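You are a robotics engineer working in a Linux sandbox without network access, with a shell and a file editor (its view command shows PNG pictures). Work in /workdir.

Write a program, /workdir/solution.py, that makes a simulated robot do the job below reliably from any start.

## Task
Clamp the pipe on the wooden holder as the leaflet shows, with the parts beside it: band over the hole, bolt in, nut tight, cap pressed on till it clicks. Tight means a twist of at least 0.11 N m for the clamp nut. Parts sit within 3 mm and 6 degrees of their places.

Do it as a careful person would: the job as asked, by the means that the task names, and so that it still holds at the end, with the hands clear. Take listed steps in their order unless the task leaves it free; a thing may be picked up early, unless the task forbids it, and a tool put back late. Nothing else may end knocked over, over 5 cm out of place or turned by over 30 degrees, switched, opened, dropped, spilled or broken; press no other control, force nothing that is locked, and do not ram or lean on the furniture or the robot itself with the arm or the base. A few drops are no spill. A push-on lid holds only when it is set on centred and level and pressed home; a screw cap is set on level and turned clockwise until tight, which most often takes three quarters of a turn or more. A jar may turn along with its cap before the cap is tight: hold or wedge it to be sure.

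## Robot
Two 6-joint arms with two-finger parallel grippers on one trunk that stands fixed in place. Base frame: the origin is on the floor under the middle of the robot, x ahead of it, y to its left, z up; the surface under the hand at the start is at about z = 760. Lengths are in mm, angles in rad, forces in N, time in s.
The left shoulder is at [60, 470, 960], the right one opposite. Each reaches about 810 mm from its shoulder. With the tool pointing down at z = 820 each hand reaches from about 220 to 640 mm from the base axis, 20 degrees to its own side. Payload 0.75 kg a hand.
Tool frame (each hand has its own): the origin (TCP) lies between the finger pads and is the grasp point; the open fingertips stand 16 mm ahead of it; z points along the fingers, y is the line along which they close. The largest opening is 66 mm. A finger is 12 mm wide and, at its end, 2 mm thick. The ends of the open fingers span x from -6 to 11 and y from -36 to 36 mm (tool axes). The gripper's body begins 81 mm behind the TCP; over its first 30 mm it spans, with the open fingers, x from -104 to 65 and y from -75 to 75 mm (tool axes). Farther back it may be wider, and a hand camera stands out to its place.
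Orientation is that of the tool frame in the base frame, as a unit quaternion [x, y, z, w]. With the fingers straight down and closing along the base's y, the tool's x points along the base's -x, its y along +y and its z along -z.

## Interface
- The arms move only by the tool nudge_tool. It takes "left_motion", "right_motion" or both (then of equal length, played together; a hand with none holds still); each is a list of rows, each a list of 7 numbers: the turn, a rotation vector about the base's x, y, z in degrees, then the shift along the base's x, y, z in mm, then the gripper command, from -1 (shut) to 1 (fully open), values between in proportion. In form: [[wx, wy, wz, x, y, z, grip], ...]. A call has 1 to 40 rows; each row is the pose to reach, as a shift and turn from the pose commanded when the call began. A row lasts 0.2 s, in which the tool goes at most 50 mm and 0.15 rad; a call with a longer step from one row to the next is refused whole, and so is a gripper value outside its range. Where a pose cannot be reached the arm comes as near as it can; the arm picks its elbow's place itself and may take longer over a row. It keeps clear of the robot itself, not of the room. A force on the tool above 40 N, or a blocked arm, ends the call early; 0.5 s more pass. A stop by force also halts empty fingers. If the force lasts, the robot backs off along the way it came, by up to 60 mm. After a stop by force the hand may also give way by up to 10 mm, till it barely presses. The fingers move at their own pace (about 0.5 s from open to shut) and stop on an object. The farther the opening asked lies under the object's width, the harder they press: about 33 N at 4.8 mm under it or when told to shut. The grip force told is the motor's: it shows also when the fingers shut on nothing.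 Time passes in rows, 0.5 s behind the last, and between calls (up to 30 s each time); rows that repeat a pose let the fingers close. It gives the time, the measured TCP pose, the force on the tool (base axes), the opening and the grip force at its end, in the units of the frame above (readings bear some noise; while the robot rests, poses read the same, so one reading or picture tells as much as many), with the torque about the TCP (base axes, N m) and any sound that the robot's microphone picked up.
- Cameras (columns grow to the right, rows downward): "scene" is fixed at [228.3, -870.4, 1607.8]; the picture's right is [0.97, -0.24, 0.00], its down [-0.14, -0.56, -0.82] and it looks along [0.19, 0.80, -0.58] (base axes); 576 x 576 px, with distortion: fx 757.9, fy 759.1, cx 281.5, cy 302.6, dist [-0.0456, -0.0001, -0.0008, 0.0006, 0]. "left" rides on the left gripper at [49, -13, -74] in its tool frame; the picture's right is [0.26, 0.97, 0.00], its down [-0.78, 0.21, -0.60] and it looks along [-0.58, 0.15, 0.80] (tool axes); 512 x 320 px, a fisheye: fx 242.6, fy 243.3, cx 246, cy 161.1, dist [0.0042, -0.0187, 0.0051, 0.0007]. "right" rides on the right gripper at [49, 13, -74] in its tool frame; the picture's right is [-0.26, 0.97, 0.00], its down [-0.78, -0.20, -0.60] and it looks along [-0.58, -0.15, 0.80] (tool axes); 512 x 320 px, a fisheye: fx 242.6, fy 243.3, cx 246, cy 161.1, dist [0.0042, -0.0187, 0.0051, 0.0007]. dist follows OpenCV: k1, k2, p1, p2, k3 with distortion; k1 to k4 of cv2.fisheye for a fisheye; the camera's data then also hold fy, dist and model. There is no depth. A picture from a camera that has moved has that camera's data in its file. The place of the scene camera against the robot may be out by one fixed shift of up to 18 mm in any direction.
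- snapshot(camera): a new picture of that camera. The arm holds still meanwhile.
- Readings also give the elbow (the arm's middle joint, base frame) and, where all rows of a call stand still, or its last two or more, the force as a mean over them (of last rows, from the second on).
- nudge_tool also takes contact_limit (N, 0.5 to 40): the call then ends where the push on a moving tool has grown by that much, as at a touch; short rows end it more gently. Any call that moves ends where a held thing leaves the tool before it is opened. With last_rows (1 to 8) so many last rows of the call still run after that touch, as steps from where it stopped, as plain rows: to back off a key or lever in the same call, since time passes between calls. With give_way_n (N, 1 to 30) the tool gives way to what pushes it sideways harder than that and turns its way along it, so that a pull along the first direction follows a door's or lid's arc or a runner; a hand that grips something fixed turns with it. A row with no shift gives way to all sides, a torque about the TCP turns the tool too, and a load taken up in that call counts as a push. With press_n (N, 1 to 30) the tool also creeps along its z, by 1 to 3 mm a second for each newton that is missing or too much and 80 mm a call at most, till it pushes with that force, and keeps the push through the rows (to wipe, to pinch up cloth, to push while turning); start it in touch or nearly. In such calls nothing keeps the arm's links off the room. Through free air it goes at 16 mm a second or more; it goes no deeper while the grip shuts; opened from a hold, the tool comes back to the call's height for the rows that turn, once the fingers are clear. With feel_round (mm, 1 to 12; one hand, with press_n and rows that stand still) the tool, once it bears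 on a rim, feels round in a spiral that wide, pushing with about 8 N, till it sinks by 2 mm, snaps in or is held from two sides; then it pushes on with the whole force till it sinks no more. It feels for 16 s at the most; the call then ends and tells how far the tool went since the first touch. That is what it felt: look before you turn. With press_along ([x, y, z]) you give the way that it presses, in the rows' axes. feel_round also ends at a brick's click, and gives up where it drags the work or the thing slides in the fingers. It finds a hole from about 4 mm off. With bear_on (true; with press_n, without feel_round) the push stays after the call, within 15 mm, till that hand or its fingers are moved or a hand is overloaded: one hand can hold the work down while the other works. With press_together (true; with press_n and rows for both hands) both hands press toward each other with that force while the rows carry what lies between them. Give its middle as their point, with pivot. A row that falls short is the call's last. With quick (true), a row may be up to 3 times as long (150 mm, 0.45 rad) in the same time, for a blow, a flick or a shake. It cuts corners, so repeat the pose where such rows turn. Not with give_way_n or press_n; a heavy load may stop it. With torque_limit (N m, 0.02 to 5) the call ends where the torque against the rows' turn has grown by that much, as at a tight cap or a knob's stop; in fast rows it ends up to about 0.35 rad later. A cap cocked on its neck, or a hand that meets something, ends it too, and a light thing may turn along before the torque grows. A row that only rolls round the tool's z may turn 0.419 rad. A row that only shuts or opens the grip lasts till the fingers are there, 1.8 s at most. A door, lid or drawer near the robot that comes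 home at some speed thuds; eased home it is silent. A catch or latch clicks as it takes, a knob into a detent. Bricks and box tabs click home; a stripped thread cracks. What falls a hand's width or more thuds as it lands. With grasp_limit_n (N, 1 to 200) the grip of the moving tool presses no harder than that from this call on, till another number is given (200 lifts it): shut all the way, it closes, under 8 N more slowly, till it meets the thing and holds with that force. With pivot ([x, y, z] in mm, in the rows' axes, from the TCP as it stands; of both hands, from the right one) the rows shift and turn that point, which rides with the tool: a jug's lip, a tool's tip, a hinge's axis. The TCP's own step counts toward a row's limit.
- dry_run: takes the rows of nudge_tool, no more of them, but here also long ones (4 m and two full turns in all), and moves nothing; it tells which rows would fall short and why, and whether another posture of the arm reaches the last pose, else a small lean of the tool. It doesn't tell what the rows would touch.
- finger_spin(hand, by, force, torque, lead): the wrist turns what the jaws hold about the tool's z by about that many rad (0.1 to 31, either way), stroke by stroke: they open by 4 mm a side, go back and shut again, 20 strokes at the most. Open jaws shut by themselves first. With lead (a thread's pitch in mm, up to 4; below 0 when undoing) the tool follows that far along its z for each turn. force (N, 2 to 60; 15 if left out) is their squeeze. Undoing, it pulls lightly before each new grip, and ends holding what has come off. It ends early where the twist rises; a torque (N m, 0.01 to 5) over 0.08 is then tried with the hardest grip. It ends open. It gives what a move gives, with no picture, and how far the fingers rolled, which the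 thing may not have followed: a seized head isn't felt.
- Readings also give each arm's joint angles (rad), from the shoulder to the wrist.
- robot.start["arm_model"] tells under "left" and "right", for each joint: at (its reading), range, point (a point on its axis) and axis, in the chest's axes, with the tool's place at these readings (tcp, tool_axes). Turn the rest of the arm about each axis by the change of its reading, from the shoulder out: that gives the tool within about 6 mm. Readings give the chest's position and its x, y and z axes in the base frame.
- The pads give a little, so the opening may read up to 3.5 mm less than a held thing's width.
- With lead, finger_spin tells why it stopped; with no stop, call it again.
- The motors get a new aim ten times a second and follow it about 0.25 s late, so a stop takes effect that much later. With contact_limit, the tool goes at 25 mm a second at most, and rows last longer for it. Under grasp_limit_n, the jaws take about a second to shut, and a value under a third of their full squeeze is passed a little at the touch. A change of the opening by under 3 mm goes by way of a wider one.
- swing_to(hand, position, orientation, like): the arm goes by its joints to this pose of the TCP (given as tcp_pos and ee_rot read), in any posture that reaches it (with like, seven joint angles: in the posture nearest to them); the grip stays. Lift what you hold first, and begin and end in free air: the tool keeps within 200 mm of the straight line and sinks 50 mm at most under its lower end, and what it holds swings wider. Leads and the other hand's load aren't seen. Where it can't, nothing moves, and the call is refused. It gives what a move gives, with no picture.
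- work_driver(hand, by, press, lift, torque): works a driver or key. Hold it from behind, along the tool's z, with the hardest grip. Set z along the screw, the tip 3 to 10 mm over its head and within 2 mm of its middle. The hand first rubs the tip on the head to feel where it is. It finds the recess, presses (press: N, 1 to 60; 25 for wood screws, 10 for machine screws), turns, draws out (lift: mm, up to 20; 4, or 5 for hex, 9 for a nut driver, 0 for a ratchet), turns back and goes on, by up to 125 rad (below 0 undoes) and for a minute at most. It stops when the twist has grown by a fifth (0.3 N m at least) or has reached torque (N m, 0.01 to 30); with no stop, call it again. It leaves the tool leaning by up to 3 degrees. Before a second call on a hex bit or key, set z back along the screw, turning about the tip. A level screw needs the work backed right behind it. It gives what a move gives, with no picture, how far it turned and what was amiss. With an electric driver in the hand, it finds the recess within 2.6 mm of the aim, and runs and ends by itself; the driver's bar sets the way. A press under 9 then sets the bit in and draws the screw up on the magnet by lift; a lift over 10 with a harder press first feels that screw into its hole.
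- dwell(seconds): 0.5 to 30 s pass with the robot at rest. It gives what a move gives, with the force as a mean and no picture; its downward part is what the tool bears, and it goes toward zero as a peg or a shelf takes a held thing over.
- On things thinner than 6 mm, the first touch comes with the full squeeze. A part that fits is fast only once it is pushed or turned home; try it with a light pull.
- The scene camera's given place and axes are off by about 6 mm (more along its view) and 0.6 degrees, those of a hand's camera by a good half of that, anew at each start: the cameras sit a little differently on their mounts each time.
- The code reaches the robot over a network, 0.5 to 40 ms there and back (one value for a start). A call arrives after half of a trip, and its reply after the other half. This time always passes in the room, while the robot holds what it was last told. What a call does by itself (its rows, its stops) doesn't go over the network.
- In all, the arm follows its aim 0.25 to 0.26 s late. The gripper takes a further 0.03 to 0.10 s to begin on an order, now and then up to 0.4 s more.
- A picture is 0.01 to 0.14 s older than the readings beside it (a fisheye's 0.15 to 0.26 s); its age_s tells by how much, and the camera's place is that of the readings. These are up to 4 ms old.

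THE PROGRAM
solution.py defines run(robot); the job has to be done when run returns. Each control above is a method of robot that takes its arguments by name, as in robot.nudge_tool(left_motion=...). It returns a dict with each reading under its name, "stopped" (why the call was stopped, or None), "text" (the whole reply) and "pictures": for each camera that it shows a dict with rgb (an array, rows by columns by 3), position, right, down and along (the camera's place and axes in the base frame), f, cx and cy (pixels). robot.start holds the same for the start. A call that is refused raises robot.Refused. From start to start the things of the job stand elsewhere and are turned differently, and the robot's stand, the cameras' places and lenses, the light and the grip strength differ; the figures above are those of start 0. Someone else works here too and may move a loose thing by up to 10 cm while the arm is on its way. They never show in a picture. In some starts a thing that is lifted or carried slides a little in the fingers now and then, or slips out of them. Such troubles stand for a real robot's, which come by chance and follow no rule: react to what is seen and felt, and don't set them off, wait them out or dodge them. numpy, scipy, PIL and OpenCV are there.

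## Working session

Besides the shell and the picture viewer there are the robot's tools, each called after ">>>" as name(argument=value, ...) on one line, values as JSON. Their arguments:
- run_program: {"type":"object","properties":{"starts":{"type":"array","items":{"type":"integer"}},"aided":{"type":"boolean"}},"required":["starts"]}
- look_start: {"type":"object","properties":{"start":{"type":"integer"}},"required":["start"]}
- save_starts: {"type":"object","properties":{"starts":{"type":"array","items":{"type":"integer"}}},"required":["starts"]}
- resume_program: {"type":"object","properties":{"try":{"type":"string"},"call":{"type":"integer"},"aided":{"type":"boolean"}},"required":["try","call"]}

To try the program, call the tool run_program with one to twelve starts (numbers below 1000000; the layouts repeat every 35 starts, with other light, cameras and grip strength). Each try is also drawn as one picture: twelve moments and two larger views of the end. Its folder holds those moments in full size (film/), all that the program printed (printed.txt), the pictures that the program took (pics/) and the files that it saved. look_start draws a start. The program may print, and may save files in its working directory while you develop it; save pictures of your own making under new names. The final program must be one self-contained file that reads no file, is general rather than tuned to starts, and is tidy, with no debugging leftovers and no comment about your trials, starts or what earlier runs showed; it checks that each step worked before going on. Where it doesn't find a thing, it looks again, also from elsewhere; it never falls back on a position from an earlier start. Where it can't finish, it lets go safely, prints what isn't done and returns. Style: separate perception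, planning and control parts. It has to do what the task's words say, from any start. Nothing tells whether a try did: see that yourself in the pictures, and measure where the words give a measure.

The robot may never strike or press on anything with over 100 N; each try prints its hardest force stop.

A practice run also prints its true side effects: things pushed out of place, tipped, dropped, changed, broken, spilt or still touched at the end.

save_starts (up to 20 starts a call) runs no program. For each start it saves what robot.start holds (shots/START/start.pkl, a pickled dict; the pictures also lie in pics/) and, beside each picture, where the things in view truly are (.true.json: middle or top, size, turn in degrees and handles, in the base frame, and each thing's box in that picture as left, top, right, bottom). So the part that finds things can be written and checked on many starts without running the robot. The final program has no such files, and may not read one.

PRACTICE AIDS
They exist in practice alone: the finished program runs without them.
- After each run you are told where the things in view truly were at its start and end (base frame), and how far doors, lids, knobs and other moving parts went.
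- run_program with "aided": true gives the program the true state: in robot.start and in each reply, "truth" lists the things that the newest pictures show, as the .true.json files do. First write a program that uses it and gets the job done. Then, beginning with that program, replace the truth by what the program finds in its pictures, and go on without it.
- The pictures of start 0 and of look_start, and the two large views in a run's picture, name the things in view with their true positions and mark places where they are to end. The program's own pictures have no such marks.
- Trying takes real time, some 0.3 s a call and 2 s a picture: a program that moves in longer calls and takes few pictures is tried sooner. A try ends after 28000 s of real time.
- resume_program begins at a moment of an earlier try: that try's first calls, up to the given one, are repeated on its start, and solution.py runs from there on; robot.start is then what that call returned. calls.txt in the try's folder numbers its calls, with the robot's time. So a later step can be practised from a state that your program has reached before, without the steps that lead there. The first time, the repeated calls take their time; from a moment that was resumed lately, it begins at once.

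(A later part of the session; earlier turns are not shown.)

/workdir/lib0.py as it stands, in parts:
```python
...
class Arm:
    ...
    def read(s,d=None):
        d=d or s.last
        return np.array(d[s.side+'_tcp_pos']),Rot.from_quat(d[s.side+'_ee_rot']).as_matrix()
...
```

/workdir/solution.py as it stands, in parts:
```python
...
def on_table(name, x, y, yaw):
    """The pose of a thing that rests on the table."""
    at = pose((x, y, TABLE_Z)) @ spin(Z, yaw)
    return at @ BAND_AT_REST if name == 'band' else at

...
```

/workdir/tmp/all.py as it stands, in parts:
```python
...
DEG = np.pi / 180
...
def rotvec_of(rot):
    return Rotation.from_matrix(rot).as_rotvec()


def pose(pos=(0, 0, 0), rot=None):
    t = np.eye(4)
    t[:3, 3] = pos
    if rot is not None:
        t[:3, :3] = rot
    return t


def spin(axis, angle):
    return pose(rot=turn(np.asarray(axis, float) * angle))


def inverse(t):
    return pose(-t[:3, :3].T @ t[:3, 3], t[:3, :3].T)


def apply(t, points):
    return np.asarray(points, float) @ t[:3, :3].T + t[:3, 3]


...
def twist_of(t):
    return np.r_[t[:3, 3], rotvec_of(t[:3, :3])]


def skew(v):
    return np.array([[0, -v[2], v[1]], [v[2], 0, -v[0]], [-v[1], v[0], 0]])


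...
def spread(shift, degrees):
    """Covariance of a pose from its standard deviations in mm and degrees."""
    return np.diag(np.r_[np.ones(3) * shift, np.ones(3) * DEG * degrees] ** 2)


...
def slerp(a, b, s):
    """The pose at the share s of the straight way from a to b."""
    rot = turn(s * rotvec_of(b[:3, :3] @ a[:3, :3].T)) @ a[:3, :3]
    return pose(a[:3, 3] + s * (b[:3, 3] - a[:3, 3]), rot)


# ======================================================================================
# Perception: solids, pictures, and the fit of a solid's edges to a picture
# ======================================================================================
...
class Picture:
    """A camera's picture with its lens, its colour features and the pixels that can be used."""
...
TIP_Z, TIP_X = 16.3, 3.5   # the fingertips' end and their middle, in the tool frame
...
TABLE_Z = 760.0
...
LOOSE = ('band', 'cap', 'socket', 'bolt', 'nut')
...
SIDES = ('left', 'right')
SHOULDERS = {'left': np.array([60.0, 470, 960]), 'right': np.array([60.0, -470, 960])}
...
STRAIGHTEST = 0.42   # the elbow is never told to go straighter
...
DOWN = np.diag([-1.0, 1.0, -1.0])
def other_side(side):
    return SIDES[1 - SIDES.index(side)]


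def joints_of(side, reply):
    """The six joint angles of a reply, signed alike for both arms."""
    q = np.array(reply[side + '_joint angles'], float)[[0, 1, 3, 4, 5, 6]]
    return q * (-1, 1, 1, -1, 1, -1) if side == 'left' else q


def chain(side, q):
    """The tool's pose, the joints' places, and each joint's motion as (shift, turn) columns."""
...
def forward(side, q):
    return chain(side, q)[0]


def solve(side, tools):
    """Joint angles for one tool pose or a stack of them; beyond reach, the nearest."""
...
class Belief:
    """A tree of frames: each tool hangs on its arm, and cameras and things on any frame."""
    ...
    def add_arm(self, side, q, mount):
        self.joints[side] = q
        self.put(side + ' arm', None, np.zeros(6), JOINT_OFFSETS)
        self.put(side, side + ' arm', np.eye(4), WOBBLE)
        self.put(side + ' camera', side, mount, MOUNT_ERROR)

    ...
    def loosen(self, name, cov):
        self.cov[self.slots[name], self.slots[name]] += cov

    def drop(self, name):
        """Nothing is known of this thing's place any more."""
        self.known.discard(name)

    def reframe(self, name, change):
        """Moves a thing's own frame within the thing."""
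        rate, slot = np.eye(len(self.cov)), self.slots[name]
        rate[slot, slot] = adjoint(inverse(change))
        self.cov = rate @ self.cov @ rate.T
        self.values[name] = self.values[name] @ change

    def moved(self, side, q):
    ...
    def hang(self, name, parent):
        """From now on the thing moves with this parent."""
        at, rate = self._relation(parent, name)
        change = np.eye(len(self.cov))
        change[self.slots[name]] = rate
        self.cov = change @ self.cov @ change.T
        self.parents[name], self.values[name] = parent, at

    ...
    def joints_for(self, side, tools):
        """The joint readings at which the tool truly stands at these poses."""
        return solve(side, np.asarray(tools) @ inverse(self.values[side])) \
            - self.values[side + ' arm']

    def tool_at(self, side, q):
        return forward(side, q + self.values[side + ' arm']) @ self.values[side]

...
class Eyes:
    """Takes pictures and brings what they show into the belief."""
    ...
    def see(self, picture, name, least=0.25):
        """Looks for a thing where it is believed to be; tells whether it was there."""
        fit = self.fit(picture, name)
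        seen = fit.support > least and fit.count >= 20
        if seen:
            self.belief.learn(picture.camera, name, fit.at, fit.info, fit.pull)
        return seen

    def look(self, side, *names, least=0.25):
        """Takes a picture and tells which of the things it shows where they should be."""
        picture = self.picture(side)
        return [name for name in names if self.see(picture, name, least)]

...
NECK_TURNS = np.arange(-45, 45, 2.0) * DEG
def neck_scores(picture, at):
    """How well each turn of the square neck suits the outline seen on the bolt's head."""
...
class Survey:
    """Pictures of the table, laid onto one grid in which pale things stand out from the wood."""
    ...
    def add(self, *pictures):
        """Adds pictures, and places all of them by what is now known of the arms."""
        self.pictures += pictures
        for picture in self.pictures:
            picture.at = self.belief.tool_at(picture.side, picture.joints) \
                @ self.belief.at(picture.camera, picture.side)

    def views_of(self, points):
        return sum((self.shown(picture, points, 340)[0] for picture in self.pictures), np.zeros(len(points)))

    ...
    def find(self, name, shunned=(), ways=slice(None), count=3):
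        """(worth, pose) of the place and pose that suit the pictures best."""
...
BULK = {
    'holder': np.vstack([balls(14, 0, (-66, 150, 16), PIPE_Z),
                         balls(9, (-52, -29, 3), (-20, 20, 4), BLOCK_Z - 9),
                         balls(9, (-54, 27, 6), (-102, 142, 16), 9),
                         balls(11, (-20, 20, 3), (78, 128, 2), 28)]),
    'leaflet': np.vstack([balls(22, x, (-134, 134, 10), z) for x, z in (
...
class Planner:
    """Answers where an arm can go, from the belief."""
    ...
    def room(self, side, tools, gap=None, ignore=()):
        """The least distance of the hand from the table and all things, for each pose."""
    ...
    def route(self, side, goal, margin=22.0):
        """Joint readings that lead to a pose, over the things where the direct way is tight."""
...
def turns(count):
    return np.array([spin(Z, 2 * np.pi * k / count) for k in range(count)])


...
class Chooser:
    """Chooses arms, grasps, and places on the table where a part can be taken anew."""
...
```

```bash
cd /workdir
cat > src/k_control.py <<'EOF'

# ======================================================================================
# Control: one arm
# ======================================================================================

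PLAY = np.array([5.0, 11, 7.5, 2.2, 1.0, 5.0]) * 1e-3   # an aim leads by this before its joint moves
SCATTER = np.array([1.2, 1.7, 2.5, 0, 0, 0]) * 1e-3      # how surely a big joint stops where it should
STIFFNESS = np.array([40, 200, 240, 60, 80, 15]) * 1e3   # N mm a radian
OPEN_GAP = 66.0
ROLL = np.eye(6)[5]


class Trouble(Exception):
    """A step did not work."""


def sag(q):
    """How far gravity pulls the joints from their aims."""
    return np.array([0, 0.012 * np.sin(q[1] + 0.2) + 0.010 * np.sin(q[1] + q[2]), 0.009, 0, 0, 0])


class Arm:
    """Moves one arm; poses are true poses of the tool in the base frame.

    The joints are springs with friction. lead tells how far each spring is wound; it is learned
    anew in free air and only reckoned on while the hand touches something.
    """

    def __init__(self, robot, belief, side):
        self.robot, self.belief, self.side = robot, belief, side
        self.lead, self.holding, self.partner = np.zeros(6), None, None
        self.reply = robot.start
        self.grip = float(np.clip(2 * self.gap / OPEN_GAP - 1, -1, 1))
        picture = Picture(robot.start['pictures'][side])
        belief.add_arm(side, self._read(), inverse(forward(side, self._read())) @ picture.told)
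        self.target = self.q

    @property
    def q(self):
        return self.belief.joints[self.side]

    @property
    def aim(self):
        return self.q + self.lead - sag(self.q)

    @property
    def tool(self):
        return self.belief.at(self.side)

    @property
    def gap(self):
        return self.reply[self.side + '_finger_gap']

    @property
    def force(self):
        """The force on the tool."""
        return np.array(self.reply[self.side + '_contact_force'])

    @property
    def twist(self):
        """The torque with which the wrist turns clockwise, in N m."""
        return -self.tool[:3, 2] @ self.reply[self.side + '_moment']

    def _read(self):
        """The joint angles, refined by the finer reading of the tool's place."""
        q = joints_of(self.side, self.reply)
        tool, _, motion = chain(self.side, q)
        rate = motion[:3] - skew(tool[:3, 3]) @ motion[3:]
        miss = self.reply[self.side + '_tcp_pos'] - tool[:3, 3]
        return q + rate.T @ np.linalg.solve(rate @ rate.T + 200 ** 2 * np.eye(3), miss)

    def _notice(self, reply):
        """Takes in a reply's readings and tells how far the joints have gone."""
        self.reply, before = reply, self.q
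        self.belief.moved(self.side, self._read())
        self.lead = self.lead - (self.q - before)
        return self.q - before

    def _play(self, aims, touching=False, **options):
        """Plays joint aims as rows; tells whether they all ran."""
        steps = [self.aim]
        for aim in aims:
            way = twist_of(inverse(forward(self.side, steps[-1])) @ forward(self.side, aim))
            n = int(max(np.linalg.norm(way[:3]) / 42, np.linalg.norm(way[3:]) / 0.14)) + 1
            steps += list(np.linspace(steps[-1], aim, n + 1)[1:])
        way, self.heard = 0, ''
        for first in range(0, len(steps) - 1, 40):
            start, *tools = (forward(self.side, aim) for aim in steps[first:first + 41])
            rows = [np.r_[rotvec_of(t[:3, :3] @ start[:3, :3].T) / DEG, t[:3, 3] - start[:3, 3],
                          self.grip].tolist() for t in tools]
            reply = self.robot.nudge_tool(**{self.side + '_motion': rows}, **options)
            way = way + self._notice(reply)
            self.partner._notice(reply)
            self.heard += str(reply.get('heard', ''))
            if reply['stopped']:
                break
        self.lead = aims[-1] + sag(self.q) - self.q
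        if reply['stopped']:
            self.lead, self.target = np.zeros(6), self.q
        elif not touching:
            self.lead = np.where(np.abs(way) > 0.0022, np.sign(way) * PLAY,
                                 np.clip(self.lead, -PLAY, PLAY))
        if self.holding and (self.gap < 3 or 'left the tool' in (reply['stopped'] or '')):
            raise Trouble(f'the {self.holding} slipped out of the fingers')
        return not reply['stopped']

    def follow(self, path, rest=0, touching=False, **options):
        """Goes through joint readings, leading each joint by the play of its friction."""
        last, lead, aims = self.target if touching else self.q, np.clip(self.lead, -PLAY, PLAY), []
        for q in path:
            lead = lead + (np.sign(q - last) * PLAY - lead) * np.minimum(0.9, np.abs(q - last) / 0.002)
            lead = np.where(q == last, 0.6 * lead, lead)
            last = self.target = q
            aims.append(q + lead - sag(q))
        return self._play(aims + aims[-1:] * rest, touching, **options)

    def line(self, goals, pace=20.0, touching=False, **options):
        """Goes straight to a pose, or through several, by pace mm a row."""
        tools = [self.belief.tool_at(self.side, self.target) if touching else self.tool]
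        for goal in np.reshape(goals, (-1, 4, 4)):
            start = tools[-1]
            way = twist_of(inverse(start) @ goal)
            n = int(max(np.linalg.norm(way[:3]), 120 * np.linalg.norm(way[3:])) / pace) + 1
            tools += [slerp(start, goal, (k + 1) / n) for k in range(n)]
        path = self.belief.joints_for(self.side, tools[1:])
        path[:, 5] = np.unwrap(np.r_[self.q[5], path[:, 5]])[1:].clip(-3.1, 3.1)
        return self.follow(path, touching=touching, **options)

    def _rate(self, spot):
        """How a point that rides with the tool moves with the joints, and how the tool turns."""
        motion = chain(self.side, self.q + self.belief.values[self.side + ' arm'])[2]
        return motion[:3] - skew(spot) @ motion[3:], motion[3:]

    def _errors(self, goal, point):
        """A point's miss of its goal, with turns counted at 30 mm, and its rate by the joints."""
        spot = apply(self.tool, point)
        shifts, turning = self._rate(spot)
        return np.r_[apply(goal, point) - spot, 30 * rotvec_of(goal[:3, :3] @ self.tool[:3, :3].T)], \
            np.vstack([shifts, 30 * turning])

    def miss(self, goal, point=(0, 0, TIP_Z)):
        return np.linalg.norm(self._errors(goal, point)[0])

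    def settle(self, goal, within=1.0, point=(0, 0, TIP_Z), tries=8):
        """Corrects what friction leaves over, sparing the big joints where the wrist will do."""
        for attempt in range(tries):
            miss, rate = self._errors(goal, point)
            if np.linalg.norm(miss) < within * (1 + 0.08 * attempt):
                return True
            options = []
            for used in itertools.product((0, 1), (0, 1), (0, 1), [1], [1], [1]):
                moves = rate * used
                step = np.linalg.solve(moves.T @ moves + 12 ** 2 * np.eye(6), moves.T @ miss) * used
                left = np.sum((miss - rate @ step) ** 2) + np.sum((moves * SCATTER) ** 2)
                options.append((left, step))
            step = min(options, key=lambda option: option[0])[1]
            step[2] = max(step[2], min(0, STRAIGHTEST - self.q[2]))
            n = int(np.abs(step).sum() / 0.06) + 1
            self.follow(np.linspace(self.q, self.q + step, n + 1)[1:])
        return self.miss(goal, point) < 1.7 * within

    def roll(self, angle, **options):
        """Turns the last joint alone; tells whether it went all the way."""
        self.target = self.target + angle * ROLL
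        steps = np.linspace(0, angle, int(abs(angle) / 0.135) + 2)[1:]
        return self._play(self.aim + np.outer(steps, ROLL), touching=True, **options)

    def push(self, force, spot, rows=6):
        """Winds the joints so that the hand presses with this force where it bears on something."""
        torque = self._rate(spot)[0].T @ force
        lead = torque / STIFFNESS + np.clip(torque / STIFFNESS, -PLAY, PLAY)
        self.target = self.q
        return self._play(np.linspace(self.aim, self.q + lead - sag(self.q), rows + 1)[1:], touching=True)

    def relax(self):
        """Unwinds the joints, so that the hand stays where it is when it lets go."""
        return self.push(np.zeros(3), self.tool[:3, 3], 2)

    def set_gap(self, gap, rows=2, **options):
        self.grip = float(np.clip(2 * gap / OPEN_GAP - 1, -1, 1))
        self._play([self.aim] * rows, touching=True, **options)
        return self.gap
EOF
python3 - <<'EOF'
p='/workdir/src/k_control.py';s=open(p).read()
s=s.replace("self.lead, self.holding, self.partner = np.zeros(6), None, None\n        self.reply = robot.start","self.lead, self.holding, self.partner = np.zeros(6), None, None\n        self.reply, self.heard = robot.start, ''")
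open(p,'w').write(s)
EOF
cat > src/m_handling.py <<'EOF'

# ======================================================================================
# Control: moving, taking and setting down
# ======================================================================================

SURE = 0.36   # the support that a part lying in plain view has at the least


class Hands:
    """Both arms with their cameras, and what they do with any part."""

    def __init__(self, robot):
        self.robot, self.belief = robot, Belief()
        self.arms = {side: Arm(robot, self.belief, side) for side in SIDES}
        for side in SIDES:
            self.arms[side].partner = self.arms[other_side(side)]
        self.eyes = Eyes(robot, self.belief, self.arms)
        self.planner = Planner(self.belief, self.arms)
        self.chooser = Chooser(self.belief, self.planner)

    def go(self, side, goal):
        if not self.arms[side].follow(self.planner.route(side, goal), rest=2):
            raise Trouble(f'the {side} arm was stopped on its way')

    def park(self, side):
        home = pose((290, 340 if side == 'left' else -330, 1040), DOWN)
        if self.arms[side].miss(home) > 40:
            self.go(side, home)

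    def make_way(self, side, tools):
        """Books these poses for an arm, and parks the other one if it is near them."""
        other = other_side(side)
        self.planner.booked = {side: list(self.belief.joints_for(side, tools)), other: []}
        if self.planner.room(other, self.arms[other].tool, ignore=BULK)[0] < 30:
            self.park(other)

    def view(self, side, point, distance, **way):
        """Brings a camera to where it sees a point; tells whether there is such a place."""
        if self.arms[side].gap < OPEN_GAP - 8:
            self.arms[side].set_gap(OPEN_GAP, 1)
        goal = self.planner.view(side, point, distance, **way)
        if goal is not None:
            self.go(side, goal)
        return goal is not None

    def pick(self, side, name, grasp):
        """Closes a hand on a part; tells whether the part was still there."""
        arm, belief = self.arms[side], self.belief

        def goal(back=0.0):
            return pose(0.5 * back * Z) @ belief.at(name) @ grasp.at @ pose(-0.5 * back * Z)

        self.make_way(side, [goal(70), goal()])
        arm.set_gap(grasp.opening + 12, 1)
        self.go(side, goal(70))
        for back in (28, 8):
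            if not self.eyes.look(side, name, least=0.8 * SURE):
                self.back_off(side)
                return False
            arm.line(goal(back), 12)
            arm.settle(goal(back), 0.3 + back / 10)
        arm.set_gap(grasp.opening, 1)
        self.eyes.look(side, name)
        arm.line(goal(2.5), 4)
        arm.settle(goal(1.5), 0.7, tries=4)
        arm.line(goal(), 4, touching=True)
        if abs(arm.set_gap(0, 3) + 0.5 - grasp.width) > 3:
            arm.set_gap(grasp.opening)
            self.back_off(side)
            return False
        arm.holding = name
        belief.hang(name, side)
        belief.loosen(name, spread(1.0, 2.0))
        return True

    def lift(self, side):
        arm = self.arms[side]
        arm.line(pose(35 * Z) @ arm.tool, 9, rest=2)
        self.check_hold(side)

    def check_hold(self, side):
        """Sees how the part sits in the fingers, in which it may have slid or swung."""
        name, picture = self.arms[side].holding, self.eyes.picture(side)
        self.belief.loosen(name, spread(0.5, 1.5))
        if not self.eyes.see(picture, name):
            self.belief.loosen(name, spread(1.5, 5))

    def let_go(self, side, opening):
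        arm, name = self.arms[side], self.arms[side].holding
        arm.relax()
        arm.holding = None
        self.belief.hang(name, 'holder')
        arm.set_gap(opening)
        self.belief.loosen(name, spread(0.8, 2.0))

    def back_off(self, side, way=45.0):
        arm = self.arms[side]
        arm.line(pose(0.5 * way * Z) @ arm.tool @ pose(-0.5 * way * Z), 8, rest=1)

    def held_at(self, side, at):
        """The tool's pose that brings the held part to a pose."""
        return at @ self.belief.at(side, self.arms[side].holding)

    def put_down(self, side, at):
        arm, name = self.arms[side], self.arms[side].holding
        self.make_way(side, [self.held_at(side, at)])
        self.go(side, self.held_at(side, pose(25 * Z) @ at))
        self.check_hold(side)
        arm.line(self.held_at(side, pose(8 * Z) @ at), 6)
        arm.settle(self.held_at(side, pose(6 * Z) @ at), 1.5)
        for _ in range(3):
            above = self.belief.at(name)[2, 3] - at[2, 3]
            if above < 0.3:
                break
            arm.line(pose(-(above + 2.5) * Z) @ arm.tool, 2, touching=True)
        self.let_go(side, arm.gap + 14)
        self.eyes.on_table(name, pose(np.r_[self.belief.at(name)[:2, 3], at[2, 3]], at[:3, :3]), 2, 3)
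        self.back_off(side)

    def lay_aside(self, side):
        """Sets down what a hand holds wherever there is room."""
        name = self.arms[side].holding
        at = self.chooser.free_place(side, name, self.arms[side].gap)
        if at is None:
            raise Trouble(f'there is no place to set the {name} down')
        self.put_down(side, at)
EOF
cat > src/m_scout.py <<'EOF'

# ======================================================================================
# Control: moving the cameras to find things
# ======================================================================================


class Scout:
    """Finds the things of the job, and finds them again when they are gone."""

    def __init__(self, hands):
        self.hands, self.belief, self.eyes = hands, hands.belief, hands.eyes
        self.shunned = {name: [] for name in LOOSE}   # places that proved wrong

    def on_holder(self, *point):
        return apply(self.belief.at('holder'), point)

    def picture_of(self, point, distance, sides=None, slant=0.0, **way):
        """A picture of a point from the nearer arm, the other one being out of the way."""
        hands = self.hands
        for side in sides or sorted(SIDES, key=lambda s: np.linalg.norm(SHOULDERS[s] - point)):
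            hands.planner.booked = {s: [] for s in SIDES}
            hands.park(other_side(side))
            if hands.view(side, point, distance, bearing=easy_bearing(side, point) + slant, **way):
                return self.eyes.picture(side)
        return None

    def find_holder(self):
        pictures = [self.eyes.picture(side, self.hands.robot.start['pictures'][side]) for side in SIDES]
        further = (self.picture_of(np.array([x, y, TABLE_Z]), 330, slant=slant, dip=50, over=170)
                   for x, slant in ((500, 0), (540, 25), (460, -25)) for y in (120, -20, 260))
        for picture in filter(None, itertools.chain(pictures, further)):
            self.eyes.find_holder(picture)
            if 'holder' in self.belief.known and self.confirm_holder():
                return
        raise Trouble('the holder was not found')

    def confirm_holder(self):
        """Looks at the holder from several sides, which also tells the errors of both arms."""
        belief, seen = self.belief, 0
        for side, slants in (('left', (20, -30)), ('right', (25, -15))):
            for slant, dip in zip(slants, (50, 38)):
                picture = self.picture_of(self.on_holder(-20, -20, 40), 210, [side], slant, dip=dip, over=90)
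                seen += bool(picture and self.eyes.see(picture, 'holder', 0.3))
                if picture and 'leaflet' not in belief.known:
                    self.eyes.find_leaflet(picture)
        if seen < 2:
            belief.drop('holder')
            belief.drop('leaflet')
        return seen >= 2

    def find_leaflet(self):
        for y, slant in ((60, 0), (0, -15), (120, 15)):
            if 'leaflet' not in self.belief.known:
                picture = self.picture_of(self.on_holder(130, y, 70), 370, None, slant, dip=28, over=150)
                if picture:
                    self.eyes.find_leaflet(picture)

    def sweep(self, survey, views):
        """Takes pictures until each open place of a survey is in so many of them."""
        points = survey.open_places()
        for _ in range(4 * views):
            lack = np.maximum(views - survey.views_of(points), 0)
            if (lack > 0).mean() < 0.06 and lack.max(initial=0) < views:
                return
            near = np.linalg.norm(points[:, None] - points, axis=2) < 130
            weights = near[(near @ lack ** 2).argmax()] * lack
            target = weights @ points / weights.sum()
            slant = (0, 30, -30)[len(survey.pictures) % 3]
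            picture = self.picture_of(target, 215, None, slant, dip=62, over=100)
            if picture:
                self.eyes.see(picture, 'holder', 0.33)
                survey.add(picture)
            else:
                points = points[np.linalg.norm(points - target, axis=1) > 60]

    def search(self, names, near=None, ways=slice(None)):
        """Finds parts on the table: round a place first, then all over, with ever more views."""
        for name in names:
            self.belief.drop(name)
        regions = [(self.on_holder(-30, -95, 0), (190, 290), ((2, 0.52), (3, 0.47), (5, 0.42)))]
        if near is not None:
            regions.insert(0, (near, (140, 140), ((2, 0.52), (3, 0.5))))
        for middle, reach, rounds in regions:
            survey = Survey(self.belief, middle, reach)
            for views, least in rounds:
                self.sweep(survey, views)
                for name in [name for name in names if name not in self.belief.known]:
                    worth, at = survey.find(name, self.shunned[name], ways)
                    if worth > least:
                        self.eyes.on_table(name, at, 4, 8)
                if self.belief.known.issuperset(names):
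                    return survey
        for name in names:
            self.shunned[name] = []
        return survey

    def inspect(self, name):
        """Looks closely at a part from several sides; tells whether it is where it was thought."""
        belief, eyes, misses, necks = self.belief, self.eyes, 0, []
        for slant in {'bolt': (0, 40, -40), 'nut': (0, 30)}.get(name, (0,)):
            picture = self.picture_of(belief.at(name)[:3, 3] + 6 * Z, 145, None, slant, dip=50, over=45)
            if picture is None:
                continue
            if name == 'nut':
                eyes.find_flats(picture)
            if not eyes.see(picture, name, SURE):
                return False
            if name == 'bolt':
                necks.append(neck_scores(picture, belief.at(name, picture.camera)))
        if necks:
            belief.reframe(name, spin(Z, NECK_TURNS[sum(necks).argmax()]))
        return True

    def locate(self, name):
        """Makes sure of a loose part's place, searching for it if need be."""
        belief = self.belief
        for _ in range(5):
            if name in belief.known and self.inspect(name):
                return
            near = belief.at(name)[:3, 3] if name in belief.slots else None
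            if name in belief.known:
                self.shunned[name].append(near[:2])
            self.search([name], near)
            if name not in belief.known:
                break
        raise Trouble(f'the {name} was not found')
EOF
```

```text
(no output)
```

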